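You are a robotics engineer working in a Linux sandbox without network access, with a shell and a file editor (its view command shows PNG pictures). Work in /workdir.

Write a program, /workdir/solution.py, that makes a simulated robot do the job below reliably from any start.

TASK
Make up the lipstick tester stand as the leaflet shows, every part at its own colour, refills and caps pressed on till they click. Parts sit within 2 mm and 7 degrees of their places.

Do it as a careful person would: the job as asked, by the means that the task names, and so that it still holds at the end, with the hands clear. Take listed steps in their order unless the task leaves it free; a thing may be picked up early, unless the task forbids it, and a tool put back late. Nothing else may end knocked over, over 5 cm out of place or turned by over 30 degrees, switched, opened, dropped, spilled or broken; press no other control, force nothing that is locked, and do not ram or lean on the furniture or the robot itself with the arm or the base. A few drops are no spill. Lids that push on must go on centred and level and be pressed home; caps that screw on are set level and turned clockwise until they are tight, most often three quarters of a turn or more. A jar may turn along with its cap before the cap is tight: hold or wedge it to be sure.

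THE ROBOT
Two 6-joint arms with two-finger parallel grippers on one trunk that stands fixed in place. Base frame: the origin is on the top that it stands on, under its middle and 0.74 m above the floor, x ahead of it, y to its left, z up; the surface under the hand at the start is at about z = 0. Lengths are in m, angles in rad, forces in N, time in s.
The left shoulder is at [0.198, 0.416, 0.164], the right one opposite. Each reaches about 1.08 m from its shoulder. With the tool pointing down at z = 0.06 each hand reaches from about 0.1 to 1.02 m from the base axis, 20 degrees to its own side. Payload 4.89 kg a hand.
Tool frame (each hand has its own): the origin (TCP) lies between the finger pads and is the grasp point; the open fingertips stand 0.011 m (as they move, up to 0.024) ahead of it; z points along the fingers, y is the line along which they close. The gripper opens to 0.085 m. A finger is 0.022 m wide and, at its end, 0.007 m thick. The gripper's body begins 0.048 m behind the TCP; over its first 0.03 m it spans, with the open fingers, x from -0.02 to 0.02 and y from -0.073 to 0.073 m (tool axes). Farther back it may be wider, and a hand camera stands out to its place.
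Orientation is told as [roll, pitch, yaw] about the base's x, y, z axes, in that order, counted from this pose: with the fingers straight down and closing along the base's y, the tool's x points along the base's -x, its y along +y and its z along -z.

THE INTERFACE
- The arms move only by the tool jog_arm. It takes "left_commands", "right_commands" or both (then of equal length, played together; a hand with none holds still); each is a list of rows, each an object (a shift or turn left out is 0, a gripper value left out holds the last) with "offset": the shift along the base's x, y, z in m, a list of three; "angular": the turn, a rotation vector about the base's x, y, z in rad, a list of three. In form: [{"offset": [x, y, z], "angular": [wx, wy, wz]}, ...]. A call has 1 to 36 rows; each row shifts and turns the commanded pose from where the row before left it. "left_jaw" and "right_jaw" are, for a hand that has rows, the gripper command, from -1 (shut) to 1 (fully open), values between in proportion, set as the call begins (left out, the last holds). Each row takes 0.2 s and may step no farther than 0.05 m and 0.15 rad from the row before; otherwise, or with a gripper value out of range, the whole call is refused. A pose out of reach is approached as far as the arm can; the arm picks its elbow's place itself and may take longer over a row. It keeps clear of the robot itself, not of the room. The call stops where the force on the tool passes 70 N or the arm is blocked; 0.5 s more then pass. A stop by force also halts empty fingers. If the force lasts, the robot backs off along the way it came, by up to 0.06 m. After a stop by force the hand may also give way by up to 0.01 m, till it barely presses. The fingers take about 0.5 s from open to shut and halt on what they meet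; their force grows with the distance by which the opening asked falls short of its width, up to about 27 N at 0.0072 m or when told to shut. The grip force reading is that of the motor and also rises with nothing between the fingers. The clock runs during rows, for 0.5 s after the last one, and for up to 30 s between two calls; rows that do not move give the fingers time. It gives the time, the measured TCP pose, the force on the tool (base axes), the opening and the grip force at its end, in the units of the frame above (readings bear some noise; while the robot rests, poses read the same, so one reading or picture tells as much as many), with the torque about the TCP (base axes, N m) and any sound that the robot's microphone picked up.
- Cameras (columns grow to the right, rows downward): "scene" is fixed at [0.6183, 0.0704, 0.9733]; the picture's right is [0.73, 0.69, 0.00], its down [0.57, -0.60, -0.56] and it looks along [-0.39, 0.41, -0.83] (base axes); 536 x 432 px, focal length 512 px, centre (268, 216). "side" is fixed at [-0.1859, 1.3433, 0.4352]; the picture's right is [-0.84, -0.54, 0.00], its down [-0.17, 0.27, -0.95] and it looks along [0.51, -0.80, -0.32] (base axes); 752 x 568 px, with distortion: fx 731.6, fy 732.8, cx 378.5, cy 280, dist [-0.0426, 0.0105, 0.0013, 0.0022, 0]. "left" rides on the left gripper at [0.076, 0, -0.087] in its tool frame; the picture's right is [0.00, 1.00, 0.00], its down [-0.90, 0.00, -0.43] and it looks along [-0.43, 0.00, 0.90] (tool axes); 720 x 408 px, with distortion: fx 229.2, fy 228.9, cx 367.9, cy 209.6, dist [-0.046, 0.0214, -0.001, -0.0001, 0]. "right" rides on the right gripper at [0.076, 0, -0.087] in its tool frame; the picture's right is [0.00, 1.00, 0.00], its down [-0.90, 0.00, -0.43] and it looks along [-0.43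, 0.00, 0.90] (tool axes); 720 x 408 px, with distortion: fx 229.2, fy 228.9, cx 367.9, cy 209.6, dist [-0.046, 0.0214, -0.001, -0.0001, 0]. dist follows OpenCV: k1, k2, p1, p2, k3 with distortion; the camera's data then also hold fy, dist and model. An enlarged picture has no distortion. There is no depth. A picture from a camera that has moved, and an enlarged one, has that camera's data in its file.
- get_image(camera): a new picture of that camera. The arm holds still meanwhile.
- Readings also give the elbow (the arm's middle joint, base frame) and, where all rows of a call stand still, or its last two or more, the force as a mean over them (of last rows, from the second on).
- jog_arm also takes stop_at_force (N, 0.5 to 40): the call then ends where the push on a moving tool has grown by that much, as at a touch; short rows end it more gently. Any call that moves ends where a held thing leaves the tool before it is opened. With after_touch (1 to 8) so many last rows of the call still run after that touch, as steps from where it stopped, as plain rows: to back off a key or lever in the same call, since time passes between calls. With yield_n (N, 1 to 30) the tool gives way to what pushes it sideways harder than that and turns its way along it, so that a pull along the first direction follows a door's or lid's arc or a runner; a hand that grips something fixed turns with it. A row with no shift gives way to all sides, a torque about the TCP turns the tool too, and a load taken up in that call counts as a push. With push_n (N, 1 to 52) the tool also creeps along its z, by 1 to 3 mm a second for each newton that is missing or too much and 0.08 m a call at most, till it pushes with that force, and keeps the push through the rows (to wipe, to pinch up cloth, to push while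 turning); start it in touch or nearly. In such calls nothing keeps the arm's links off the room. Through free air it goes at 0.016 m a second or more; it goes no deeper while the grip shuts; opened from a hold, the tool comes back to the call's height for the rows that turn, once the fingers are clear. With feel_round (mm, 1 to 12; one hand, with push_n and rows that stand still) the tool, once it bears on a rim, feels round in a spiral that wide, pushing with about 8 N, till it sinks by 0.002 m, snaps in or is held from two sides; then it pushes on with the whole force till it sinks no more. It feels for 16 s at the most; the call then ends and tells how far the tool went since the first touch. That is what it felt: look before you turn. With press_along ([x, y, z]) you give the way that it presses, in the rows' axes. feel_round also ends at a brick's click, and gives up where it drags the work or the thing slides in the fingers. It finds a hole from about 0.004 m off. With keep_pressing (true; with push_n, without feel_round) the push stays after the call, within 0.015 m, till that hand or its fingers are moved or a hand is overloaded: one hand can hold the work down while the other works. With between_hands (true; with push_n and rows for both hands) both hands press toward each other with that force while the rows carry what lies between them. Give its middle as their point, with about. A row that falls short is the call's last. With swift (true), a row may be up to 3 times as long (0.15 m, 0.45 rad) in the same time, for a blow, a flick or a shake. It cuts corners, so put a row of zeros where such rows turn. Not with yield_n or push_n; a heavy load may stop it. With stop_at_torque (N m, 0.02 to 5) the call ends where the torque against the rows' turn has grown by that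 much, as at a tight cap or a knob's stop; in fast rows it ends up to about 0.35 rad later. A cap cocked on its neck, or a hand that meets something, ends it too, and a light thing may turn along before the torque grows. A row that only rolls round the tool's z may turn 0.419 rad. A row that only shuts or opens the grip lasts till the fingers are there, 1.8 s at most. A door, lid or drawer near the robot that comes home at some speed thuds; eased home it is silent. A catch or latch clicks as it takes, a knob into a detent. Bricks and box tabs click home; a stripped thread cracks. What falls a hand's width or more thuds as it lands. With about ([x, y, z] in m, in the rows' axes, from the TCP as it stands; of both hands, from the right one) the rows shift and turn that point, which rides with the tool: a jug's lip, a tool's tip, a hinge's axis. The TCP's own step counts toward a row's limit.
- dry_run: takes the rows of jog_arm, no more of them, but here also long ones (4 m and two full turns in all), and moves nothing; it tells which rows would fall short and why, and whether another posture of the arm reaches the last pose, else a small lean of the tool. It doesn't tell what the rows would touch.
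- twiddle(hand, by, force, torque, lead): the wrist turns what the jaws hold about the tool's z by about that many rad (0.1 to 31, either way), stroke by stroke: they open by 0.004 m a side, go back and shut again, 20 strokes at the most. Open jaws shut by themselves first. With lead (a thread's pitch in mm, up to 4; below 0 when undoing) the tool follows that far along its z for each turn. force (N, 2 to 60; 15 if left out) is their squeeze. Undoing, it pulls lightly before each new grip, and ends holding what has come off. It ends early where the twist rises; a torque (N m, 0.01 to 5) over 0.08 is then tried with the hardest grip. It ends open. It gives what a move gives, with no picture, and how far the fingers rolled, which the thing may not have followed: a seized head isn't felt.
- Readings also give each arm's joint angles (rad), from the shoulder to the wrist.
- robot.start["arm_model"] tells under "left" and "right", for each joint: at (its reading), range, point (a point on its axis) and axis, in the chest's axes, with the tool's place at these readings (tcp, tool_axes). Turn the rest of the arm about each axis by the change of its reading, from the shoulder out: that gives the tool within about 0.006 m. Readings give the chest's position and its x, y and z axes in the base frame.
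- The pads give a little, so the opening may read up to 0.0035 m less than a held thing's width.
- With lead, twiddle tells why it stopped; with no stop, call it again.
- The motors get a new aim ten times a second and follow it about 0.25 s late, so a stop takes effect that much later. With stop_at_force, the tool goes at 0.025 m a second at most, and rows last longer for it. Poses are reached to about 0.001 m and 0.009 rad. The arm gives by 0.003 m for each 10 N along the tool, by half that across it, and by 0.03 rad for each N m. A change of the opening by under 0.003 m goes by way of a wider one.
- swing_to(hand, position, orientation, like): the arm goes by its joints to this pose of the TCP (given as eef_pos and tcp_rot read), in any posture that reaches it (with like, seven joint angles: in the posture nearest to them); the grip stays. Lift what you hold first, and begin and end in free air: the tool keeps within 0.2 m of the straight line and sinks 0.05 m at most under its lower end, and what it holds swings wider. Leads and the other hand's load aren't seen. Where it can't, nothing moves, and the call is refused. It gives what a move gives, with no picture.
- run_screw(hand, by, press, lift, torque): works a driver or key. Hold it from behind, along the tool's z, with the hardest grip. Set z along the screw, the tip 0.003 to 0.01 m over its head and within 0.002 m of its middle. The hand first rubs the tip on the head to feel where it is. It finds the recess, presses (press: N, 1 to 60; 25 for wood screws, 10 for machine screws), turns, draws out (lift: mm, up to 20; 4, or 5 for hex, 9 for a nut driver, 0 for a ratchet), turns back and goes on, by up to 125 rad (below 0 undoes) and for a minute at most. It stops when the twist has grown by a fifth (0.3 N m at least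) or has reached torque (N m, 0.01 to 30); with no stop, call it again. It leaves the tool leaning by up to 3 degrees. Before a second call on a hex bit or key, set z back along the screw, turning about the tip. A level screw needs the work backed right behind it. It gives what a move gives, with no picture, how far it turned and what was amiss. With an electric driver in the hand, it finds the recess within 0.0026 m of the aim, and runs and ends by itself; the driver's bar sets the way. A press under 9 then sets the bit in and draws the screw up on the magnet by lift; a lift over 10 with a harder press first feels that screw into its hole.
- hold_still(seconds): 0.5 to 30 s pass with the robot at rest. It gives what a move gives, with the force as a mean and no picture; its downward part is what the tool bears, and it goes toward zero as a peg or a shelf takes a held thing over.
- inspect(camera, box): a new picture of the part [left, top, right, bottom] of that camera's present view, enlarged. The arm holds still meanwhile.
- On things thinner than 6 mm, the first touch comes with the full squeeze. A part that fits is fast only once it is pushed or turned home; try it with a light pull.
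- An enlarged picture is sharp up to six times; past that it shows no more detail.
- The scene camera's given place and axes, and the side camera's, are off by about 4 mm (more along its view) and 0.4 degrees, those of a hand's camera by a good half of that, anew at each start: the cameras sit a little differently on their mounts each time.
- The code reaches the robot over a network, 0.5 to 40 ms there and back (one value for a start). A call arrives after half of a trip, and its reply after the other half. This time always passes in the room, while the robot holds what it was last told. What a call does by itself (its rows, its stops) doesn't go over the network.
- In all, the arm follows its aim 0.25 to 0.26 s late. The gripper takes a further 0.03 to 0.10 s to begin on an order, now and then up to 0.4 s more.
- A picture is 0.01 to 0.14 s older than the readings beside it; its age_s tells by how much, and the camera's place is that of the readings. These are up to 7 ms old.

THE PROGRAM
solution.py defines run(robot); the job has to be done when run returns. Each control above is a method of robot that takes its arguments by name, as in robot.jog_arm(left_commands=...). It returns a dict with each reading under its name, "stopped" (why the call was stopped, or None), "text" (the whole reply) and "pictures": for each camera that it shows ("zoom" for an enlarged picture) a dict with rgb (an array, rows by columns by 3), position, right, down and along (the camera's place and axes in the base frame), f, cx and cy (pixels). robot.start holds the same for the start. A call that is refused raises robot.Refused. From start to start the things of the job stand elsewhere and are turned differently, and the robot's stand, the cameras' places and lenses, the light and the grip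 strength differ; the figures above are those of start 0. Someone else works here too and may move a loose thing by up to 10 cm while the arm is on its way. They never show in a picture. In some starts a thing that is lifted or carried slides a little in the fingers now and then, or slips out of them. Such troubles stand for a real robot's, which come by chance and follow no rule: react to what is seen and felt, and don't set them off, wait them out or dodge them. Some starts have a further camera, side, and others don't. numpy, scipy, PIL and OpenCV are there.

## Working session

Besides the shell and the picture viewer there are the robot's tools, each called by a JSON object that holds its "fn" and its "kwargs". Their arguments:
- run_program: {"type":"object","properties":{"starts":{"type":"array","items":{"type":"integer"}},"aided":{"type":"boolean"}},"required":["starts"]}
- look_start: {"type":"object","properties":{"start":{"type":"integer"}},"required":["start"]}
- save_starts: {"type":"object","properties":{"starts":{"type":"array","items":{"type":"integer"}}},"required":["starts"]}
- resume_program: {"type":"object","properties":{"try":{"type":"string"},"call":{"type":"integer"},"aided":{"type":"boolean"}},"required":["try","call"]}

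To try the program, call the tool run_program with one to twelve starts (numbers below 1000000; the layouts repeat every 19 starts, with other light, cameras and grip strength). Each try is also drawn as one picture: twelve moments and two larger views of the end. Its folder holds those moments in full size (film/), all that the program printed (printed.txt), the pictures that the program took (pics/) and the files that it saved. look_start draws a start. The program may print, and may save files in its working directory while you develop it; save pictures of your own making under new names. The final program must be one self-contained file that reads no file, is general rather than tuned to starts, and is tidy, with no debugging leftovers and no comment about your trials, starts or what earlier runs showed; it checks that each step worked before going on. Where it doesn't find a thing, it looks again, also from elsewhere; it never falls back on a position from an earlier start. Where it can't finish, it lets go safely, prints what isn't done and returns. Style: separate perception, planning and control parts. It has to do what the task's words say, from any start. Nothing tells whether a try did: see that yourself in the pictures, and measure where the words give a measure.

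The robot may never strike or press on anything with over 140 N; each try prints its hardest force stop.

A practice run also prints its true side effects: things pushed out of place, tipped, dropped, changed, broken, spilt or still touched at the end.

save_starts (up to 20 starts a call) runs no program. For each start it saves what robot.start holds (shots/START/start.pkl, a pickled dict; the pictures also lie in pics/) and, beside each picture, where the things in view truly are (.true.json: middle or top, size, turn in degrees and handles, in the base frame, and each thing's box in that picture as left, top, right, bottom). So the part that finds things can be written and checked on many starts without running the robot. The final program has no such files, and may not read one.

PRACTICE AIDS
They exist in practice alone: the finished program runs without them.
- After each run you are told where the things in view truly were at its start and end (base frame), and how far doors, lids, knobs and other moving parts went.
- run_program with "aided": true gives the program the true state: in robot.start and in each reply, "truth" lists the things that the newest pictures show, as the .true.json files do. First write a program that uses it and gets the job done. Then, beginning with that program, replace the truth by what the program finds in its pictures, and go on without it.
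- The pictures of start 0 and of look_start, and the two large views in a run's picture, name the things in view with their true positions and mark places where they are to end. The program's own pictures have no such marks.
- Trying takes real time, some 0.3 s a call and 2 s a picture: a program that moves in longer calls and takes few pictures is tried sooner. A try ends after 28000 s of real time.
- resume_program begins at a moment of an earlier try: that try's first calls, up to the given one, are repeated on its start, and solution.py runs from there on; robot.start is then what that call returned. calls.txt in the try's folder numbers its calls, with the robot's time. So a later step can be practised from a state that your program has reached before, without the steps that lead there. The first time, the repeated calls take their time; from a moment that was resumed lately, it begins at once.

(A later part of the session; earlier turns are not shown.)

```bash
cd /workdir; cat src/a_base* src/b_things*
```

```text
"""Makes up the lipstick tester stand: four cases, four refills, four caps and the header sign.

The file has four parts: the model of the robot and the job, perception, planning and control.
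"""
import contextlib
import functools
import itertools
from collections import Counter
from dataclasses import dataclass, field, replace

import cv2
import numpy as np
from scipy import ndimage
from scipy.optimize import linear_sum_assignment
from scipy.spatial.transform import Rotation

# ======================================================================================
# Model: geometry, the robot and the things of the job
# ======================================================================================

X, Y, Z = np.eye(3)
DOWN = np.diag([-1.0, 1.0, -1.0])


def turn(vector):
    """Rotation matrix of a rotation vector."""
    return Rotation.from_rotvec(vector).as_matrix()


def rotvec(matrix):
    return Rotation.from_matrix(matrix).as_rotvec()


def norm(v):
    return np.linalg.norm(v, axis=-1)


def unit(v):
    return v / np.maximum(norm(v), 1e-12)[..., None]


def dot(a, b):
    return (a * b).sum(-1)


def wrap(angle, period=2 * np.pi):
    return (angle + period / 2) % period - period / 2


def heading(angle):
    """Level unit vector that points at this angle."""
    return np.stack([np.cos(angle), np.sin(angle), np.zeros_like(angle)], -1)


def bearing(v):
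    return np.arctan2(v[..., 1], v[..., 0])


def frame(position=(0, 0, 0), rotation=np.eye(3)):
    """Poses are 4 x 4 matrices; most functions also take stacks of them."""
    position, rotation = np.asarray(position, float), np.asarray(rotation, float)
    pose = np.zeros(np.broadcast_shapes(position.shape[:-1], rotation.shape[:-2]) + (4, 4))
    pose[..., :3, :3], pose[..., :3, 3], pose[..., 3, 3] = rotation, position, 1
    return pose


def origin(pose):
    return pose[..., :3, 3]


def axes(pose):
    return pose[..., :3, :3]


def shifted(pose, offset):
    return frame(origin(pose) + offset, axes(pose))


def carry(pose, points):
    """Points (n x 3) given in the frame of a pose, in the base frame."""
    return points @ np.swapaxes(axes(pose), -1, -2) + origin(pose)[..., None, :]


def between(a, b, count):
    """Poses on the straight way from a (left out) to b."""
    steps = np.arange(1, count + 1)[:, None] / count
    return frame(origin(a) + steps * (origin(b) - origin(a)), turn(steps * rotvec(axes(b) @ axes(a).T)) @ axes(a))


def segment_distance(points, a, b):
    along = np.clip(dot(points - a, b - a) / dot(b - a, b - a), 0, 1)
    return norm(points - a - along[..., None] * (b - a))


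def pointing_down(position, yaw):
    """Tool pose with the fingers straight down and the camera looking toward this heading."""
    return frame(position, turn(np.multiply.outer(yaw, Z)) @ DOWN)


def square(half_x, half_y, x=0.0, y=0.0):
    return np.array([(x + a * half_x, y + b * half_y, 0) for a, b in ((1, 1), (-1, 1), (-1, -1), (1, -1))])


def circle(radius, corners=32):
    return radius * heading(np.arange(corners) * 2 * np.pi / corners)


class Prism:
    """A convex ring drawn up along z, with the paint of its side and of its ends."""

    def __init__(self, ring, low, high, side=None, ends=None):
        self.ring, self.low, self.high, self.side, self.ends = ring, low, high, side, ends
        self.points = np.concatenate([ring + low * Z, ring + high * Z])
        self.outward = unit(np.cross(np.roll(ring, -1, 0) - ring, Z))
        self.normals, self.bounds = np.r_[self.outward, [-Z, Z]], np.r_[dot(self.outward, ring), -low, high]

    def skin(self, spacing):
        """Points spread over the surface."""
        rim = np.concatenate([np.linspace(a, b, int(norm(b - a) / spacing) + 1, endpoint=False)
                              for a, b in zip(self.ring, np.roll(self.ring, -1, 0))])
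        levels = np.linspace(self.low, self.high, int((self.high - self.low) / spacing) + 2)
        return np.concatenate([rim + z * Z for z in levels] + [(rim[::2] + self.ring.mean(0)) / 2 + self.high * Z])

    def hides(self, eye, points, margin):
        """Whether the solid, grown by a margin, stands between the eye and each point."""
        start, end = self.normals @ eye - self.bounds - margin, points @ self.normals.T - self.bounds - margin
        share = start / np.where(start == end, 1e-12, start - end)
        enter = np.where(start > 0, np.where(end < 0, share, 2), 0).max(1)
        leave = np.where(end > 0, np.where(start < 0, share, -1), 1).min(1)
        return enter < leave

    def edges(self, eye):
        """The edges that face the eye: start, end, a direction into the painted face (or 0) and its paint."""
        ring, ahead = self.ring, np.roll(self.ring, -1, 0)
        facing = (dot(eye - ring, self.outward) > 0) & bool(self.side)
        found = []
        for level, up in ((self.high, 1), (self.low, -1)):
            end_seen = bool(self.ends) and up * (eye[2] - level) > 0
            for k in np.flatnonzero(facing | end_seen):
                inward = 0 * Z if facing[k] and end_seen else -up * Z if facing[k] else -self.outward[k]
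                found.append((ring[k] + level * Z, ahead[k] + level * Z, inward))
        for k in np.flatnonzero(facing != np.roll(facing, 1)):
            found.append((ring[k] + self.low * Z, ring[k] + self.high * Z, unit(ring.mean(0) - ring[k])))
        return np.array(found).reshape(-1, 3, 3)


class Plate(Prism):
    """A ring in x and z drawn out along y; it only serves to give edges."""

    def edges(self, eye):
        return super().edges(eye[[0, 2, 1]])[..., [0, 2, 1]]


FULL_OPENING = 0.085
PAD_HALF_WIDTH = 0.011
CAMERA_EYE = np.array([0.076, 0, -0.087])


def tip_reach(opening):
    """How far the fingertips stand ahead of the TCP."""
    return np.sqrt(0.0571 ** 2 - (opening / 2 - 0.0049) ** 2) - 0.0329 + 0.0094 * opening


def hand_solids(opening):
    """The camera, the gripper's body and its fingers in the tool frame."""
    tip, half = tip_reach(opening), opening / 2
    solids = [Prism(square(0.016, 0.014, 0.082), -0.118, -0.083), Prism(circle(0.040, 12), -0.16, -0.078),
              Prism(square(0.015, 0.069), -0.092, -0.078), Prism(square(0.0105, 0.02, -0.0455), -0.12, -0.085),
              Prism(square(0.02, 0.02), -0.078, -0.06)]
    for side in (-1, 1):
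        for width, inner, outer, back, front in ((0.011, half, half + 0.008, tip - 0.010, tip),
                                                 (0.011, half, half + 0.015, tip - 0.036, tip - 0.010),
                                                 (0.018, half + 0.004, half + 0.030, tip - 0.052, tip - 0.036),
                                                 (0.020, 0.004, min(0.073, half + 0.05), -0.078, tip - 0.060)):
            solids.append(Prism(square(width, (outer - inner) / 2, 0, side * (outer + inner) / 2), back, front))
    return solids


class Arm:
    """Kinematics of one arm, and how far its hand keeps from the robot's own body."""

    JOINTS = [0, 1, 3, 4, 5, 6]

    def __init__(self, name, start):
        model, chest = start["arm_model"][name], np.array(start["chest position"])
        points = np.array(model["point"])[self.JOINTS] + chest
        spins = np.array(model["axis"])[self.JOINTS]
        self.limits = np.array(model["range"])[self.JOINTS]
        self.sense, self.base = np.sign(spins[0, 2]), points[0]
        side = self.sense * spins[1]
        self.shoulder_out, self.elbow_out, self.wrist_out = (points[[1, 2, 4]] - points[0]) @ side
        self.upper, self.fore = (norm(v - (v @ side) * side) for v in np.diff(points[1:4], axis=0))
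        to_tool = np.array(model["tcp"]) + chest - points[4]
        self.wrist, self.tool = abs(to_tool @ spins[4]), to_tool @ np.array(model["tool_axes"])[2]

    def joints(self, pose):
        """Inverse kinematics with the elbow up; NaN where the pose is out of reach."""
        ahead = pose[..., :3, 2]
        flange = origin(pose) - self.tool * ahead - self.base
        with np.errstate(invalid="ignore"):
            swing = bearing(flange) - self.sense * np.arcsin(self.wrist_out / norm(flange[..., :2]))
            out, across = heading(swing), heading(swing + np.pi / 2)
            link = unit(np.cross(ahead, across))
            wrist = flange - self.wrist * link
            far, high = dot(wrist, out), wrist[..., 2]
            elbow = np.arccos((far ** 2 + high ** 2 - self.upper ** 2 - self.fore ** 2) / (2 * self.upper * self.fore))
        lift = np.arctan2(far, high) - np.arctan2(self.fore * np.sin(elbow), self.upper + self.fore * np.cos(elbow))
        pitch = wrap(lift + elbow - np.arctan2(-link[..., 2], dot(link, out)) - 1.8) + 1.8
        lean = wrap(np.pi / 2 - np.arctan2(self.sense * dot(ahead, across), dot(ahead, np.cross(across, link))))
        back = -pose[..., :3, 0]
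        roll = -self.sense * np.arctan2(dot(back, np.cross(link, ahead)), dot(back, link))
        return np.stack([self.sense * wrap(swing), lift, elbow, pitch, lean, roll], -1)

    def links(self, q):
        """Forward kinematics: the tool's pose and the corner points of the arm."""
        swing = self.sense * q[..., 0]
        out, across = heading(swing), heading(swing + np.pi / 2)
        side = self.sense * across
        lift, bend, pitch, lean, roll = (a[..., None] for a in (
            q[..., 1], q[..., 1] + q[..., 2], q[..., 1] + q[..., 2] - q[..., 3], q[..., 4] - np.pi / 2, -self.sense * q[..., 5]))
        upper = self.upper * (np.cos(lift) * Z + np.sin(lift) * out)
        elbow = self.base + self.elbow_out * side + upper
        wrist1 = elbow + self.fore * (np.cos(bend) * Z + np.sin(bend) * out)
        wrist2 = wrist1 + (self.wrist_out - self.elbow_out) * side
        link = np.cos(pitch) * out - np.sin(pitch) * Z
        ahead = np.cos(lean) * np.cross(across, link) - np.sin(lean) * side
        first = -np.cos(roll) * link - np.sin(roll) * np.cross(link, ahead)
        flange = wrist2 + self.wrist * link
        pose = frame(flange + self.tool * ahead, np.stack([first, np.cross(ahead, first), ahead], -1))
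        return dict(pose=pose, side=side, shoulder=self.base + self.shoulder_out * side, upper=upper,
                    elbow=elbow, wrist1=wrist1, wrist2=wrist2, flange=flange)

    def capsules(self, q):
        """The arm as capsules (end, end, radius), from its foot to the hand's body."""
        k = self.links(q)
        base, shoulder, side = self.base + 0 * k["side"], k["shoulder"], k["side"]
        foot = base * (1, 1, 0)
        return [(foot - 0.01 * Z, foot + 0.044 * Z, 0.092),
                (foot + 0.063 * Z, base + 0.02 * Z, 0.0863),
                (shoulder - 0.1 * side, shoulder + 0.02 * side, 0.0687),
                (shoulder, shoulder + 0.4 * k["upper"], 0.089),
                (shoulder, shoulder + k["upper"], 0.07),
                (shoulder + k["upper"], k["elbow"], 0.07),
                (k["elbow"], k["wrist1"], 0.055),
                (k["wrist1"] - 0.02 * side, k["wrist2"], 0.055),
                (k["wrist2"], k["flange"], 0.055),
                (k["flange"], origin(k["pose"]) - 0.03 * k["pose"][..., :3, 2], 0.08)]

    def shoulder_gap(self, q, points):
        """Least gap from the shoulder and the upper arm to some points."""
        capsules = self.capsules(q)
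        return np.min([segment_distance(points, a[..., None, :], b[..., None, :]).min(-1, initial=1) - r
                       for a, b, r in (capsules[2], capsules[4])], 0)

    def clearance(self, q, opening, others=()):
        """Least gap from the hand and wrist to the arm's root and to other capsules; -1 beyond the joints' range."""
        k = self.links(q)
        tip, half = tip_reach(opening), opening / 2
        balls = [(0.0788, 0, -0.1052, 0.0201)] + [(0, 0, z, 0.0551) for z in (-0.1, -0.14, -0.18, -0.22)]
        for s in (-1, 1):
            balls += [(0, s * (half - 0.0028), tip + 0.0035, 0.0024), (0, s * (half + 0.0024), tip - 0.0161, 0.0135),
                      (0, s * (half + 0.0134), tip - 0.0579, 0.0221), (0, s * 0.0398, -0.0797, 0.0289)]
        balls = np.array(balls)
        link = unit(k["flange"] - k["wrist2"])
        wrist = [k["wrist2"] + d * link for d in (-0.02, 0.02, 0.06, 0.1)] + [k["wrist1"] + d * k["side"] for d in (-0.02, 0.03, 0.08)]
        centres = np.concatenate([carry(k["pose"], balls[:, :3]), np.stack(wrist, -2)], -2)
        radii = np.r_[balls[:, 3], [0.0337] * 4, [0.0527] * 3]
        gaps = [(segment_distance(centres, a[..., None, :], b[..., None, :]) - radii).min(-1) - r
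                for a, b, r in self.capsules(q)[:4] + list(others)]
        forearm = np.stack([k["elbow"] + d * (k["wrist1"] - k["elbow"]) for d in np.linspace(0, 1, 7)], -2)
        gaps += [segment_distance(forearm, a, b).min(-1) - r - 0.05 for a, b, r in others]
        within = ((q > self.limits[:, 0] + 0.04) & (q < self.limits[:, 1] - 0.04)).all(-1) & (q[..., 2] > 0.3)
        return np.where(within, np.min(gaps, 0), -1.0)


TRUNK = [(0.0 * Z, 0.2 * Z - 0.03 * X, 0.07), (0.2 * Z - 0.045 * X, 0.8 * Z - 0.225 * X, 0.055)]


COLOURS = ("red", "orange", "pink", "purple")
STEPS = [[(kind, colour) for colour in COLOURS] for kind in ("case", "refill", "cap")] + [[("sign", "")]]
PITCH, SWATCH_Y, WELL_Y, SLOT_Y = 0.046, -0.038, -0.012, 0.036
STAND_TOP, WELL_FLOOR = 0.026, 0.012
HEIGHT = {"stand": STAND_TOP, "case": 0.036, "refill": 0.063, "cap": 0.048, "sign": 0.100, "holder": 0.018, "rack": 0.028,
          "display": 0.1, "spot": 0.04}
SEAT = {"case": WELL_FLOOR, "refill": 0.028, "cap": 0.050, "sign": WELL_FLOOR}
MOUTH = {"case": STAND_TOP, "refill": 0.048, "cap": 0.092, "sign": STAND_TOP}
WIDTH = {"case": 0.022, "refill": 0.016, "cap": 0.021, "sign": 0.004}
SIGN_FOOT, RACK_FLOOR = 0.005, 0.008
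FLAT_REFILL = np.radians(97)


def slot_x(index):
    return (index - 1.5) * PITCH


# The things as convex solids, from the foot up. A thing's frame lies in the middle of its foot.
SHAPES = {
    "case": [Prism(square(0.011, 0.011), 0, 0.036, "colour", "colour")],
    "refill": [Prism(circle(0.0075), 0, 0.020, "gold", "gold"), Prism(circle(0.0105), 0.020, 0.022, "gold", "gold"),
               Prism(circle(0.008), 0.022, 0.041, "gold", "gold"), Prism(circle(0.0061), 0.041, 0.059, "colour")],
    "cap": [Prism(circle(0.0105), 0, 0.044, "clear"), Prism(circle(0.0097), 0.044, 0.048, "colour")],
    "sign": [Prism(square(0.070, 0.002), 0, 0.100, "pale", "pale")],
    "holder": [Prism(square(0.078, 0.022), 0, 0.018, "brown", "brown")],
    "rack": [Prism(square(0.048, 0.048), 0, 0.028, "pale", "pale")],
    "stand": [Prism(square(0.100, 0.050), 0, STAND_TOP, "clear", "clear")],
    "display": [Prism(square(0.100, 0.050), 0, 0.1)],
    "spot": [Prism(circle(0.06, 8), 0, 0.04)],
}

SIGN_RING = np.concatenate([[(-0.07, 0, 0), (0.07, 0, 0)], circle(0.01, 24)[:7] + (0.06, 0.09, 0), circle(0.01, 24)[6:13] + (-0.06, 0.09, 0)])

# The solids and painted faces whose edges show sharply in a close picture.
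OUTLINES = {
    "case": [Prism(square(0.011, 0.011), 0.0004, 0.0348, "colour", "colour")],
    "refill": [Prism(circle(0.0076), 0.0015, 0.020, "gold", "gold"), *SHAPES["refill"][1:3], Prism(circle(0.0061), 0.0425, 0.059, "colour")],
    "cap": [Prism(circle(0.0106), -0.0003, 0.0406, "clear"), Prism(circle(0.0107), 0.0406, 0.0455, "colour"),
            Prism(circle(0.0091), 0.048, 0.048, None, "colour")],
    "sign": [Plate(SIGN_RING, -0.002, 0.002, "plain", "plain")],
    "rack": SHAPES["rack"],
    "stand": [Prism(square(0.012, 0.007, slot_x(k), SWATCH_Y), STAND_TOP, STAND_TOP, None, "any") for k in range(4)]
             + [Prism(square(0.100, 0.050), STAND_TOP, STAND_TOP, None, "clear")],
}


@dataclass(eq=False)
class Thing:
    kind: str
    colour: str
    pose: np.ndarray
    score: float = 0.0

    @property
    def name(self):
        return f"{self.colour} {self.kind}".strip()

    @property
    def key(self):
        return self.kind, self.colour

    @property
    def middle(self):
        return origin(self.pose) + self.pose[:3, 2] * HEIGHT[self.kind] / 2

    @property
    def tilt(self):
        return np.arccos(np.clip(self.pose[2, 2], -1, 1))

    @property
    def corners(self):
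        return carry(self.pose, np.concatenate([solid.points for solid in SHAPES[self.kind]]))

    @property
    def ends(self):
        return origin(self.pose), 2 * self.middle - origin(self.pose)

    def skin(self, spacing):
        return carry(self.pose, np.concatenate([solid.skin(spacing) for solid in SHAPES[self.kind]]))

    def contains(self, point, margin):
        inside = carry(np.linalg.inv(self.pose), point[None])[0]
        return any((solid.normals @ inside - solid.bounds).max() < margin for solid in SHAPES[self.kind])

    def hides(self, eye, points, margin):
        inside = carry(np.linalg.inv(self.pose), np.r_[eye[None], points])
        return np.any([solid.hides(inside[0], inside[1:], margin) for solid in SHAPES[self.kind]], 0)


def standing(position, yaw=0.0):
    return frame(position, turn(np.multiply.outer(yaw, Z)))


def along(foot, axis):
    """Pose of a thing with its axis this way and its y level."""
    across = unit(np.cross(Z, axis)) if abs(axis[2]) < 0.9999 else Y
    return frame(foot, np.stack([np.cross(across, axis), across, axis], -1))
```

```bash
cd /workdir; cat src/c_see*
```

```text
# ======================================================================================
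# Perception
# ======================================================================================

WOOD = np.exp([0.17, 0.0, -0.29])


def ramp(x, start, end):
    return np.clip((x - start) / (end - start), 0, 1)


def band(x, low, high, soft):
    return ramp(x, low - soft, low + soft) * ramp(x, high + soft, high - soft)


class Camera:
    """The hand camera: its seat on the tool and its colour balance, both learnt from its pictures."""

    def __init__(self, picture, tool):
        self.told = self.offset = given_axes(picture).T @ (picture["position"] - origin(tool))
        self.mount, self.twist = axes(tool).T @ given_axes(picture), np.zeros(3)
        self.gain = np.ones(3, np.float32) / 120

    def balance(self, views):
        """Scales the channels so that the wooden table gets one fixed colour."""
        pixels = np.concatenate([v.rgb[:v.rgb.shape[0] // 2:3, ::3].reshape(-1, 3) for v in views]) + 1.0
        warmth = np.log(pixels[:, 0] / pixels[:, 2])
        wood = (warmth > 0.2) & (pixels.sum(1) > 150)
        for _ in range(3):
            wood = (abs(warmth - np.median(warmth[wood])) < 0.12) & (pixels.sum(1) > 150)
        self.gain = np.float32(WOOD / np.median(pixels[wood] / pixels[wood, 1:2], 0) / np.median(pixels[wood, 1]))


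def given_axes(picture):
    u, _, v = np.linalg.svd(np.array([picture["right"], picture["down"], picture["along"]]).T)
    return u @ v


class View:
    """A picture of the hand camera, free of distortion, with soft maps of what each pixel shows."""

    def __init__(self, picture, tool, opening, camera, arm=()):
        self.tool, self.opening, self.camera, self.arm, self.given = tool, opening, camera, arm, given_axes(picture)
        self.lens = np.array([[picture["f"], 0, picture["cx"]], [0, picture.get("fy", picture["f"]), picture["cy"]], [0, 0, 1]])
        self.rgb, self.maps, self.found = np.ascontiguousarray(picture["rgb"]), {}, {}
        if "dist" in picture:
            self.rgb = cv2.undistort(self.rgb, self.lens, np.array(picture["dist"], float))
        self.size = np.array(self.rgb.shape[1::-1])

    @property
    def eye(self):
        return origin(self.tool) + self.given @ self.camera.offset

    @property
    def matrix(self):
        """Takes a point, counted from the eye, to homogeneous pixels."""
        return self.lens @ (self.given @ cv2.Rodrigues(self.camera.twist)[0]).T

    def project(self, points):
        p = (points - self.eye) @ self.matrix.T
        return p[..., :2] / np.maximum(p[..., 2:], 1e-3)

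    def scale(self, point):
        """Pixels per metre at a point."""
        return self.lens[0, 0] / max((point - self.eye) @ self.matrix[2], 1e-3)

    def faces(self, points):
        return ((points - self.eye) @ self.matrix[2]).min() > 0.01

    def rays(self, pixels):
        return unit(np.c_[pixels, np.ones(len(pixels))] @ np.linalg.inv(self.matrix).T)

    def on_level(self, pixels, height):
        rays = self.rays(pixels)
        return self.eye + rays * ((height - self.eye[2]) / np.minimum(rays[:, 2], -1e-3))[:, None]

    def sample(self, name, points):
        """A map's values at points of the room; 0 outside the picture."""
        pixels = self.project(points)
        return ndimage.map_coordinates(self.bytes(name), [pixels[..., 1], pixels[..., 0]], np.float32, order=1) / 255

    def behind_hand(self, points):
        to_tool = np.linalg.inv(self.tool)
        eye, points = carry(to_tool, self.eye[None])[0], carry(to_tool, points)
        return np.any([solid.hides(eye, points, 0.001) for solid in hand_solids(self.opening)[1:]], 0)

    def shows(self, point):
        """Whether a point is in the picture, with neither the hand nor the arm before it."""
        sight = np.linspace(self.eye, point, 20)
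        return ((point - self.eye) @ self.matrix[2] > 0.05 and self.sample("open", point[None])[0] > 0.5
                and all(segment_distance(sight, a, b).min() > 0.75 * radius for a, b, radius in self.arm))

    def balanced(self):
        return cv2.GaussianBlur(np.float32(self.rgb), (0, 0), 0.6) * self.camera.gain

    def bytes(self, name):
        if not self.maps:
            self.maps = {name: np.uint8(255 * np.clip(values, 0, 1) + 0.5) for name, values in self.make_maps()}
        return self.maps[name]

    def __getitem__(self, name):
        return self.bytes(name) * np.float32(1 / 255)

    def make_maps(self):
        """For each pixel: how clear of the hand it is, how light, and how like each paint."""
        mask = np.ones(self.rgb.shape[:2], np.float32)
        for solid in hand_solids(self.opening):
            corners = carry(self.tool, solid.points)
            if self.faces(corners):
                cv2.fillConvexPoly(mask, cv2.convexHull(np.int32(self.project(corners))), 0)
        r, g, b = cv2.split(self.balanced())
        total = r + g + b + 0.1
        hue, strength, light = np.degrees(np.arctan2(b - g, r - g)), np.hypot(b - g, r - g) / total, total / 3
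        colours = {
            "red": band(hue, -14, 7, 2) * ramp(strength, 0.17, 0.26),
            "orange": band(hue, -38, -15, 2) * ramp(strength, 0.16, 0.22),
            "pink": band(hue, -2, 26, 3) * band(strength - 0.1 * ramp(hue, 6, 10) * ramp(strength, 0.2, 0.3), 0.09, 0.27, 0.025),
            "purple": band(hue, 27, 80, 3) * ramp(strength, 0.06, 0.11)}
        yield from colours.items()
        yield "any", np.max(list(colours.values()), 0)
        yield "open", mask
        yield "light", light / 2
        yield "gold", band(hue, -75, -40, 2) * ramp(strength, 0.15, 0.19)
        yield "table", band(hue, -68, -42, 3) * band(strength, 0.075, 0.15, 0.012) * ramp(light, 0.25, 0.35)
        yield "grey", ramp(strength, 0.085, 0.06)
        yield "pale", ramp(strength, 0.08, 0.06) * ramp(light, 0.5, 0.7)
        yield "brown", band(hue, -44, -12, 3) * band(strength, 0.055, 0.18, 0.015) * ramp(light, 0.75, 0.6)

    def patches(self, colour):
        """The middle pixels of the patches of one colour."""
        if colour not in self.found:
            mask = cv2.morphologyEx(np.uint8(self[colour] > 0.5), cv2.MORPH_OPEN, np.ones((3, 3), np.uint8))
            _, _, stats, middles = cv2.connectedComponentsWithStats(mask)
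            self.found[colour] = middles[1:][stats[1:, 4] >= 12]
        return self.found[colour]


class Window:
    """The part of a view round one thing, in which its shape is drawn and held against the picture."""

    def __init__(self, view, thing, margin=0.008):
        self.view, self.scale = view, view.scale(thing.middle)
        pixels = view.project(thing.corners)
        low = np.clip(pixels.min(0) - margin * self.scale, 0, view.size - 2).astype(int)
        high = np.clip(pixels.max(0) + margin * self.scale, low + 2, view.size).astype(int)
        self.step = max(1.0, np.sqrt(np.prod(high - low)) / 45)
        count = np.maximum((high - low) / self.step, 1).astype(int)
        xs, ys = (a + (np.arange(n) + 0.5) * (b - a) / n - 0.5 for a, b, n in zip(low, high, count))
        self.pixels = np.stack(np.meshgrid(xs, ys), -1).reshape(-1, 2)

        def cut(name):
            part = np.float32(view.bytes(name)[low[1]:high[1], low[0]:high[0]]) / 255
            return cv2.resize(part, count.tolist(), interpolation=cv2.INTER_AREA).ravel()
        self.table, self.open = cut("table"), cut("open")
        self.seen = {s.side: cut(thing.colour if s.side == "colour" else s.side) for s in SHAPES[thing.kind] if s.side != "clear"}
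        self.weight = np.sqrt(np.clip(sum(self.seen.values()) + self.table, 0.2 * self.open, 1))

    def outside(self, points):
        """Signed distance of each pixel from the outline of a convex solid, in pixels."""
        hull = cv2.convexHull(np.float32(self.view.project(points)))[:, 0]
        sides = np.roll(hull, -1, 0) - hull
        normals = unit(np.stack([sides[:, 1], -sides[:, 0]], -1))
        return (self.pixels @ normals.T - dot(hull, normals)).max(1)

    def draw(self, kind, pose, blur):
        """How much of each pixel each paint covers."""
        solids = [(carry(pose, solid.points), solid.side) for solid in SHAPES[kind]]
        solids.sort(key=lambda solid: -abs((solid[0].mean(0) - self.view.eye) @ pose[:3, 2]))
        cover = {paint: 0.0 for _, paint in solids}
        for points, paint in solids:
            inside = np.clip(0.5 - self.outside(points) / (1.5 * self.step + blur * self.scale), 0, 1)
            cover = {p: c * (1 - inside) + inside * (p == paint) for p, c in cover.items()}
        return cover

    def mismatch(self, kind, pose, blur):
        cover = self.draw(kind, pose, blur)
        terms = [self.weight * (cover[paint] - seen) * (0.6 if paint == "gold" else 1) for paint, seen in self.seen.items()]
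        return np.concatenate(terms + [0.4 * self.table * cover.get("clear", 0)])

    def likeness(self, thing, whole=True):
        """About 1 where the picture shows just this thing (or its painted end) at this pose, 0 or less where it does not."""
        cover = self.draw(thing.kind, thing.pose, 0)
        seen = dict(self.seen, clear=1 - np.maximum(self.table, sum(self.seen.values())))
        end = SHAPES[thing.kind][-1]
        filled = {paint: (c * seen[paint]).sum() / ((c * np.maximum(self.open, seen[paint])).sum() + 3) for paint, c in cover.items()}
        rim = band(self.outside(carry(thing.pose, end.points)) / self.scale, 0.0015, 0.005, 0.0005)
        spill = (rim * seen[end.side]).sum() / (rim.sum() + 3)
        return (0.3 * filled[end.side] + 0.7 * min(filled.values()) if whole else filled[end.side]) - spill

    def table_round(self, thing):
        """The share of bare table in the band round the thing's outline."""
        rim = self.outside(thing.corners) > 0.002 * self.scale
        return (rim * self.table).sum() / (rim.sum() + 3)


def nudged(thing, change):
    """The thing's pose after a shift and a turn about its middle (six numbers)."""
    spin = cv2.Rodrigues(change[3:])[0]
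    return frame(thing.middle + change[:3] + spin @ (origin(thing.pose) - thing.middle), spin @ axes(thing.pose))


def freedoms(thing, names):
    """Unit moves of about a millimetre: along x, y and z, round the upright (w), and the thing's two tilts (t)."""
    arm = 0.07 if thing.kind in ("sign", "stand", "rack") else 0.025
    moves = {"x": [np.r_[X, 0 * X]], "y": [np.r_[Y, 0 * X]], "z": [np.r_[Z, 0 * X]],
             "w": [np.r_[0 * X, Z / arm]], "t": [np.r_[0 * X, thing.pose[:3, k] / arm] for k in (0, 1)]}
    return 0.001 * np.array([move for name in names for move in moves[name]])


def fit_shape(thing, views, free, blurs=(0.004, 0.002, 0.001, 0.0, 0.0)):
    """Moves a thing until its drawn shape covers what the views show; also scores the match."""
    windows = [Window(view, thing) for view in views]
    for blur in blurs:
        moves = freedoms(thing, free) if isinstance(free, str) else free
        errors = np.array([np.concatenate([w.mismatch(thing.kind, nudged(thing, move), blur) for w in windows])
                           for move in [0 * moves[0], *(0.3 * moves)]])
        slope = (errors[1:] - errors[0]) / 0.3
        square = slope @ slope.T
        step = -np.linalg.solve(square + (0.01 * np.trace(square) / len(moves) + 1e-6) * np.eye(len(moves)), slope @ errors[0])
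        thing = replace(thing, pose=nudged(thing, np.clip(1.3 * step, -4, 4) @ moves))
    scores = sorted((w.likeness(thing) for w in windows), reverse=True)
    return replace(thing, score=float(np.mean(scores[:max(2, len(scores) - 2)])))


def colour_spots(views, colour):
    """Points in the room at which patches of one colour from several views meet, each with those views."""
    owner = np.concatenate([np.full(len(v.patches(colour)), k) for k, v in enumerate(views)])
    rays = np.concatenate([v.rays(v.patches(colour)) for v in views])
    eyes = np.array([v.eye for v in views])[owner]
    a, b = np.triu_indices(len(rays), 1)
    cross = np.cross(rays[a], rays[b])
    reach = dot(np.cross(eyes[b] - eyes[a], rays[b]), cross) / np.maximum(dot(cross, cross), 1e-9)
    points = eyes[a] + reach[:, None] * rays[a]
    good = (norm(cross) > 0.2) & (abs(dot(eyes[b] - eyes[a], unit(cross))) < 0.007) & (reach > 0.08) & (abs(points[:, 2] - 0.05) < 0.055)
    points, pairs = points[good], np.c_[a, b][good]
    votes = np.clip(1.5 - norm(np.cross(points[:, None] - eyes, rays)) / 0.007, 0, 1)
    unused, spots = np.ones(len(rays), bool), []
    while unused[pairs].all(1).any():
        best = np.argmax((votes @ unused) * unused[pairs].all(1))
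        used = np.union1d(np.flatnonzero((votes[best] > 0.3) & unused), pairs[best])
        across = np.eye(3) - rays[used, :, None] * rays[used, None, :]
        point = np.linalg.solve(across.sum(0), np.einsum("nij,nj->i", across, eyes[used]))
        spots.append((point, sorted({views[k] for k in owner[used]}, key=lambda v: norm(v.eye - point))))
        unused[used] = False
    return spots


def best_views(views, point, count=5):
    """The nearest views that have a free sight of a point."""
    return sorted((v for v in views if v.shows(point)), key=lambda v: -v.scale(point))[:count]


def swatch_middles(pose):
    return carry(pose, np.array([(slot_x(k), SWATCH_Y, STAND_TOP) for k in range(4)]))


def stand_likeness(poses, views, colours=None):
    """How well the views show the stand, with its row of swatches on a dark top, at each of these poses."""
    inner = np.array([square(0.008, 0.004, slot_x(k), SWATCH_Y) + STAND_TOP * Z for k in range(4)])
    gaps = np.array([(slot_x(k - 0.5), SWATCH_Y, STAND_TOP) for k in range(5)])
    top = np.array([(x, y, STAND_TOP) for x in np.linspace(-0.09, 0.09, 5) for y in (-0.01, 0.015, 0.044)])
    scores = []
    for view in views:
        swatches = np.mean([view.sample(colours[k] if colours else "any", carry(poses, inner[k])).mean(-1) for k in range(4)], 0)
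        wrong = view.sample("any", carry(poses, gaps)).mean(-1) + view.sample("table", carry(poses, top)).mean(-1)
        scores.append(swatches - wrong)
    return np.sort(scores, 0)[-4:].mean(0)


def find_stand(views, colours=None):
    """The stand, and the colours of its swatches from one end to the other."""
    poses = []
    for view in views:
        marks = [(colour, point) for colour in COLOURS for point in view.on_level(view.patches(colour), STAND_TOP)]
        for (colour, a), (other, b) in itertools.permutations(marks, 2):
            steps = int(round(norm(b - a) / PITCH))
            if colour != other and 1 <= steps <= 3 and abs(norm(b - a) - steps * PITCH) < 0.004:
                for first in range(4 - steps):
                    if not colours or (colours[first], colours[first + steps]) == (colour, other):
                        poses.append(standing(a, bearing(b - a)) @ frame((-slot_x(first), -SWATCH_Y, -STAND_TOP)))
    if not poses:
        return None, colours
    scores = stand_likeness(np.array(poses), views, colours)
    stand = Thing("stand", "", poses[scores.argmax()], scores.max())
    shares = np.array([sum(v.sample(colour, swatch_middles(stand.pose)) for v in views) for colour in COLOURS])
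    order = max(itertools.permutations(range(4)), key=lambda p: shares[p, range(4)].sum())
    return (stand if stand.score > 0.35 else None), colours or [COLOURS[k] for k in order]


class Grid:
    """Square cells over a part of the table."""

    def __init__(self, low, high, cell):
        self.low, self.cell = np.array(low[:2], float), cell
        self.shape = tuple(int(n) for n in np.ceil((np.array(high[:2]) - self.low) / cell))[::-1]

    def cells(self, points):
        return (points[..., :2] - self.low) / self.cell

    def point(self, row, column):
        return np.r_[self.low + self.cell * np.array([column, row]), 0]

    def warp(self, view, image, height):
        """A view's map as it lies on the level plane at this height."""
        plane = view.matrix @ np.c_[self.cell * X, self.cell * Y, np.r_[self.low, height] - view.eye]
        warped = cv2.warpPerspective(image, plane, self.shape[::-1], flags=cv2.INTER_LINEAR | cv2.WARP_INVERSE_MAP)
        depth = plane[2, 0] * np.arange(self.shape[1]) + plane[2, 1] * np.arange(self.shape[0])[:, None] + plane[2, 2]
        return warped * (depth > 0.03)


TABLE_GRID = Grid((-0.25, -0.6), (0.85, 1.2), 0.003)


def find_sign(views):
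    """The header sign: a pale upright plate in a brown holder."""
    brown = np.sort([TABLE_GRID.warp(v, v["brown"], 0.012) for v in views], 0)[-3:].mean(0)
    smooth = cv2.GaussianBlur(np.float32(brown), (0, 0), 7)
    peaks = np.argwhere((smooth == ndimage.maximum_filter(smooth, 25)) & (smooth > 0.1))
    plate = np.array([(x, 0, z) for x in np.linspace(-0.064, 0.064, 5) for z in (0.03, 0.06, 0.092)])
    ledge = np.array([(x, y, 0.012) for x in np.linspace(-0.068, 0.068, 5) for y in (-0.012, 0.012)])
    signs = []
    for peak in sorted(peaks, key=lambda p: -smooth[tuple(p)])[:6]:
        centre = TABLE_GRID.point(*peak)
        near = best_views(views, centre + 0.05 * Z, 6)
        if len(near) < 2:
            continue
        yaw, far, aside = (a.ravel() for a in np.meshgrid(np.radians(np.arange(0, 180, 4)), np.linspace(-0.05, 0.05, 11), np.linspace(-0.016, 0.016, 9)))
        poses = standing(centre + SIGN_FOOT * Z + far[:, None] * heading(yaw) + aside[:, None] * heading(yaw + np.pi / 2), yaw)
        pale = np.mean([(v.sample("pale", carry(poses, plate)) - v.sample("table", carry(poses, plate))).mean(1) for v in near], 0)
        held = np.mean([v.sample("brown", carry(poses, ledge)).mean(1) for v in near], 0)
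        best = np.argmax(pale + 2 * held)
        sign = fit_shape(Thing("sign", "", poses[best]), near, "xyw")
        signs.append(replace(sign, score=min(sign.score, 2 * held[best])))
    return max((sign for sign in signs if sign.score > 0.15), key=lambda sign: sign.score, default=None)
```

```bash
cd /workdir; cat src/d_fine*
```

```text
class Edges:
    """Points on the visible edges of a thing in one view, each with the place where the picture has that edge."""

    def __init__(self, thing, view, reach, others=()):
        self.view = view
        eye = carry(np.linalg.inv(thing.pose), view.eye[None])[0]
        points, ways, inward, paints = [], [], [], []
        for solid in OUTLINES[thing.kind]:
            for start, end, into in solid.edges(eye):
                count = int(np.clip(norm(end - start) / 0.0015, 12 if thing.kind == "sign" and start[1] != end[1] else 1, 24))
                for share in (np.arange(count) + 1) / (count + 1):
                    points.append(start + share * (end - start))
                    ways.append(unit(end - start))
                    inward.append(into)
                    paints.append((solid.side or solid.ends).replace("colour", thing.colour))
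        points, ways, inward, paints = map(np.array, (points, ways, inward, paints))
        places = carry(thing.pose, points)
        pixels = view.project(places)
        keep = ((pixels > 4) & (pixels < view.size - 5)).all(1) & ~view.behind_hand(places) & (places[:, 2] > -0.003)
        for solid in SHAPES[thing.kind] if thing.kind == "refill" else ():
            keep &= ~solid.hides(eye, points, -0.0002)
        for other in others:
            keep &= ~other.hides(view.eye, places, 0.001)
        if thing.kind == "refill":
            keep &= points[:, 2] < 0.054
        self.points, self.paints, pixels, places = points[keep], paints[keep], pixels[keep], places[keep]
        self.ways = ways[keep]
        way, into = (view.project(places + 1e-4 * v[keep] @ axes(thing.pose).T) - pixels for v in (ways, inward))
        self.normals = unit(way)[:, ::-1] * (1, -1)
        self.normals *= np.where(dot(self.normals, into) > 0, -1, 1)[:, None]
        self.scale = view.scale(thing.middle)
        self.search(pixels, unit(way), norm(into) > 0, max(reach * self.scale, 1.5))

    def search(self, pixels, ways, sided, reach):
        """Looks along each normal for the strongest step that has the right paint on its inner side."""
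        steps = np.arange(-np.ceil(reach) - 3, np.ceil(reach) + 3.1, 0.5)
        line = pixels[:, None] + steps[:, None] * self.normals[:, None]

        def along_normals(image):
            strips = [cv2.remap(image, np.float32(line + side * ways[:, None]), None, cv2.INTER_LINEAR,
                                borderMode=cv2.BORDER_REPLICATE) for side in (-1.5, 0, 1.5)] if len(line) else [line[..., 0]]
            return np.mean(strips, 0)
        slope = ndimage.gaussian_filter1d(np.atleast_3d(along_normals(self.view.balanced())), 1.5, axis=1, order=1)
        strength = 2 * norm(slope)
        liking = np.ones_like(strength)
        for paint in set(self.paints[sided]) & {*COLOURS, "any", "pale"}:
            rows = sided & (self.paints == paint)
            cover = along_normals(self.view[paint])[rows]
            liking[rows, 5:-5] = 0.1 + np.clip(cover[:, :-10] - cover[:, 10:], 0, 1)
        peaks = (strength >= np.roll(strength, 1, 1)) & (strength >= np.roll(strength, -1, 1)) & (abs(steps) <= reach)
        merit = peaks * np.sqrt(strength) * liking * np.exp(-(steps / reach) ** 2)
        rows, best = np.arange(len(pixels)), np.clip(merit.argmax(1), 1, len(steps) - 2)
        before, here, after = (strength[rows, best + k] for k in (-1, 0, 1))
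        offsets = steps[best] + 0.25 * np.clip((after - before) / np.maximum(2 * here - before - after, 1e-6), -1, 1)
        self.targets = pixels + offsets[:, None] * self.normals
        self.trust = np.where(np.isin(self.paints, ("gold", "clear")), 0.4, 1.0)
        self.weights = self.trust * ramp(here, 0.008, 0.03) * np.minimum(liking[rows, best] + 0.1, 1) * (merit[rows, best] > 0)

    def errors(self, pose):
        """Distances from the thing's edges at this pose to those found, in units of their likely error."""
        return dot(self.view.project(carry(pose, self.points)) - self.targets, self.normals) / (0.3 + 0.00012 * self.scale)


def solve(errors, weights, count, priors):
    """Robust least squares for a few unknowns near zero, each held loosely by its prior spread."""
    x = np.zeros(count)
    base = errors(x)
    slope = np.array([errors(0.1 * step) - base for step in np.eye(count)]) / 0.1
    for softness in (6, 4, 2.5, 1.5, 1.5, 1.5):
        w = weights / (1 + ((base + x @ slope) / softness) ** 2)
        x = -np.linalg.solve((slope * w) @ slope.T + np.diag(np.broadcast_to(priors, count) ** -2.0), (slope * w) @ base)
    return x


def fit_edges(thing, views, free, others=(), reaches=(0.002, 0.0012, 0.0007), stiffness=0.0):
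    """Moves a thing until its edges lie on those in the views; its score is the share of them that do.

    A stiffness, one for each freedom, holds it near to where it began.
    """
    moved = 0.0
    for reach in reaches:
        found = [Edges(thing, view, reach, others) for view in views]
        moves = freedoms(thing, free) if isinstance(free, str) else free

        def errors(x):
            return np.concatenate([edges.errors(nudged(thing, x @ moves)) for edges in found] + [0.1 * (moved + x)])
        weights = np.concatenate([edges.weights for edges in found])
        step = solve(errors, np.r_[weights, 100 * np.broadcast_to(stiffness, len(moves))], len(moves), 2.0)
        score = (weights * (abs(errors(step)[:len(weights)]) < 2)).sum() / (sum(edges.trust.sum() for edges in found) + 3)
        thing, moved = replace(thing, pose=nudged(thing, step @ moves), score=float(score)), moved + step
    return thing


def calibrate(camera, stand, views, others=()):
    """Finds the camera's true seat on the hand from views of the stand at rest; gives the stand's pose too."""
    for reach in (0.005, 0.003, 0.002, 0.001, 0.001):
        found = [Edges(stand, view, reach, others) for view in views]
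        moves, offset, twist = freedoms(stand, "xyw"), camera.offset, camera.twist

        def errors(x):
            camera.offset, camera.twist = offset + 0.001 * x[3:6], twist + 0.002 * x[6:]
            pose = nudged(stand, x[:3] @ moves)
            seat = np.r_[(camera.offset - camera.told) / 0.002, camera.twist / 0.004]
            return np.concatenate([edges.errors(pose) for edges in found] + [seat])
        step = solve(errors, np.concatenate([edges.weights for edges in found] + [np.full(6, 8.0)]), 9, 10.0)
        errors(step)
        stand = replace(stand, pose=nudged(stand, step[:3] @ moves))
    return stand


def find_rack(views):
    """The white rack for refills, if there is one."""
    sight = sum(TABLE_GRID.warp(v, v["open"], HEIGHT["rack"]) for v in views)
    white = np.float32(sum(TABLE_GRID.warp(v, v["pale"] * v["open"], HEIGHT["rack"]) for v in views) / np.maximum(sight, 2))
    spot = cv2.blur(white, (25, 25)) - 1.5 * cv2.blur(white, (61, 61))
    peaks = np.argwhere((spot == ndimage.maximum_filter(spot, 31)) & (spot > 0.15))
    racks = []
    for peak in sorted(peaks, key=lambda p: -spot[tuple(p)])[:3]:
        centre = TABLE_GRID.point(*peak)
        near = best_views(views, centre)
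        for yaw in np.radians([0, 30, 60]) if near else ():
            rack = fit_shape(Thing("rack", "", standing(centre, yaw)), near, "xyw", (0.008, 0.008, 0.005, 0.004, 0.002, 0.002, 0.0))
            racks.append(fit_edges(rack, near[:3], "xyw", reaches=(0.005, 0.003, 0.002)))
    return max((rack for rack in racks if rack.score > 0.35), key=lambda rack: rack.score, default=None)


def floors(point, supports):
    """The heights at which a thing may rest at this place."""
    found = [0.0]
    for support in supports:
        inside = carry(np.linalg.inv(support.pose), point[None])[0, :2]
        beyond = (abs(inside) - SHAPES[support.kind][0].ring[0, :2]).max()
        found += [HEIGHT[support.kind]] * int(beyond < 0) + [RACK_FLOOR] * int(support.kind == "rack" and beyond < 0.015)
        found += [WELL_FLOOR] * int(support.kind == "stand" and any(norm(inside - (slot_x(k), WELL_Y)) < 0.012 for k in range(4)))
    return found


def settled(refill, eye, supports):
    """A refill moved along the line of sight until it rests on the nearest surface, flat if it is nearly so."""
    lowest = refill.corners[:, 2].min()
    floor = min(floors(refill.middle, supports), key=lambda floor: abs(floor - lowest))
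    if abs(floor - lowest) > 0.008:
        return refill
    if abs(refill.tilt - FLAT_REFILL) < 0.22:
        way = np.sin(FLAT_REFILL) * unit(refill.pose[:3, 2] * (1, 1, 0)) + np.cos(FLAT_REFILL) * Z
        refill = replace(refill, pose=along(refill.middle - HEIGHT["refill"] / 2 * way, way))
    sight = refill.middle - eye
    return replace(refill, pose=shifted(refill.pose, sight * (floor - refill.corners[:, 2].min()) / sight[2]))


def bore_contrast(case, views):
    """How much darker the middle of a case's mouth is than its corners, in the views that face it."""
    middle, corners = (carry(case.pose, ring + 0.0355 * Z) for ring in (circle(0.0035, 8), square(0.0088, 0.0088)))
    facing = [v for v in views if unit(v.eye - case.middle) @ case.pose[:3, 2] > 0.35]
    return np.mean([1 - np.median(v.sample("light", middle)) / max(np.median(v.sample("light", corners)), 0.025) for v in facing] or [0.12])


def body_way(point, views, paint, reach, tilts, floor):
    """The direction from a part's foot to its coloured end, read from the paint of its body, and how sure that is."""
    tilts, headings = np.meshgrid(np.radians(tilts), np.radians(np.arange(0, 360, 12)))
    ways = (np.sin(tilts)[..., None] * heading(headings) + np.cos(tilts)[..., None] * Z).reshape(-1, 3)
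    share = np.mean([v.sample(paint, point - ways[:, None] * np.linspace(0.014, reach, 6)[:, None]).mean(1) for v in views], 0)
    share *= point[2] - reach * ways[:, 2] > floor - 0.003
    return ways[share.argmax()], share.max()


def guesses(colour, point, views, floor):
    """The parts that a spot of colour may belong to."""
    foot, height = point * (1, 1, 0) + floor * Z, point[2] - floor
    found = []
    if 0.008 < height < 0.036:
        found += [Thing("case", colour, standing(foot, yaw)) for yaw in np.radians([0, 30, 60])]
    if 0.003 < height < 0.02:
        found += [Thing("case", colour, along(foot + 0.011 * Z - 0.018 * way, way)) for way in heading(np.radians([0, 45, 90, 135]))]
    if 0.034 < height < 0.06:
        found.append(Thing("cap", colour, standing(foot)))
    if -0.004 < height < 0.022:
        way, share = body_way(point, views, "grey", 0.04, [90], floor)
        found += [Thing("cap", colour, along(foot + 0.0105 * Z - 0.045 * way, way))] * int(share > 0.3)
    if -0.004 < height < 0.012:
        found.append(turned_over(Thing("cap", colour, standing(foot))))
    way, share = body_way(point, views, "gold", 0.046, [0, 20, 45, 65, 80, 95], floor)
    return found + [Thing("refill", colour, along(point - 0.05 * way, way))] * int(share > 0.25)


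def posture(part):
    """The freedoms that a loose part has in the way that it stands or lies."""
    upright = abs(part.pose[2, 2]) > 1 - 1e-9
    if part.kind == "refill" and not (upright and origin(part.pose)[2] < 0.004) and abs(part.tilt - FLAT_REFILL) > 1e-6:
        return "xyzt"
    return "xy" if part.kind in ("cap", "refill") and upright else "xyw"


def turned_over(part):
    return replace(part, pose=part.pose @ frame(HEIGHT[part.kind] * Z, DOWN))


def colour_share(part, views):
    """How much of the colour that the views show on a part's painted end is its own."""
    end = SHAPES[part.kind][-1].points
    points = carry(part.pose, (end + end.mean(0)) / 2)
    amounts = {colour: sum(v.sample(colour, points).sum() for v in views) for colour in COLOURS}
    return amounts[part.colour] / (sum(amounts.values()) + 1e-3)


def recognise(guess, views, supports):
    """Fits a guess to the views and scores it by its colours and by its edges."""
    part = fit_shape(guess, views, "xyzt" if guess.kind == "refill" else posture(guess))
    if part.score < 0.2:
        return part
    shape_score = part.score
    if part.kind == "refill" and part.tilt < 0.35:
        floor = min(floors(part.middle, supports), key=lambda floor: abs(floor - origin(part.pose)[2]))
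        part = replace(part, pose=standing(part.middle * (1, 1, 0) + floor * Z))
    part = fit_edges(part, views[:3], posture(part), reaches=(0.003, 0.002))
    if part.kind == "refill":
        part = settled(part, views[0].eye, supports)
    score = (shape_score + part.score) / 2 * ramp(colour_share(part, views), 0.1, 0.6)
    if part.kind == "case":
        part = max(part, turned_over(part), key=lambda case: bore_contrast(case, views))
        score *= 0.5 + 0.5 * ramp(bore_contrast(part, views), 0.15, 0.45)
    return replace(part, score=float(score) * (1 if part.tilt < 0.3 or part.kind == "refill" else 0.8))


def spare_spots(views, colour, known):
    """The spots of one colour that belong to none of the known things, each with the nearest views of it."""
    for point, seen_in in colour_spots(views, colour):
        if not any(thing.contains(point, 0.004) for thing in known):
            nearest = best_views(views, point, 4)
            if max(COLOURS, key=lambda name: sum(v.sample(name, point + circle(0.002, 6)).sum() for v in nearest)) == colour:
                yield point, seen_in[:5]


def candidates(views, fixtures, supports):
    """All that may be a loose case, refill or cap in the views."""
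    for colour in COLOURS:
        for point, near in spare_spots(views, colour, fixtures):
            for floor in set(floors(point, supports)) - {RACK_FLOOR}:
                for guess in guesses(colour, point, near, floor):
                    if floor or guess.kind == "refill" or max(Window(v, guess).table_round(guess) for v in near) > 0.3:
                        yield recognise(guess, near, supports)


def find_parts(views, scene):
    """The loose cases, refills and caps that the views show: at most one of each sort, and one in each place."""
    def merit(part):
        known = scene.loose.get(part.key)
        expected = bool(known) and norm(known.middle - part.middle) < 0.008
        rejected = sum(other.key == part.key and norm(other.middle - part.middle) < 0.015 for other in scene.rejected)
        return max(part.score - 0.2 + 0.1 * expected - 0.15 * rejected, 0) ** 2

    parts = [part for part in candidates(views, scene.fixtures(), scene.supports()) if part.score > 0.25 and part.key not in scene.seated]
    keys, places, best = sorted({part.key for part in parts}), [], {}
    for part in sorted(parts, key=lambda part: -part.score):
        place = next((k for k, other in enumerate(places) if segment_distance(part.middle, *other.ends) < 0.016), len(places))
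        places += [part] * (place == len(places))
        best.setdefault((place, keys.index(part.key)), part)
    merits = np.zeros((len(places), len(keys)))
    for cell, part in best.items():
        merits[cell] = merit(part)
    return [best[cell] for cell in zip(*linear_sum_assignment(merits, maximize=True)) if merits[cell] > 0]
```

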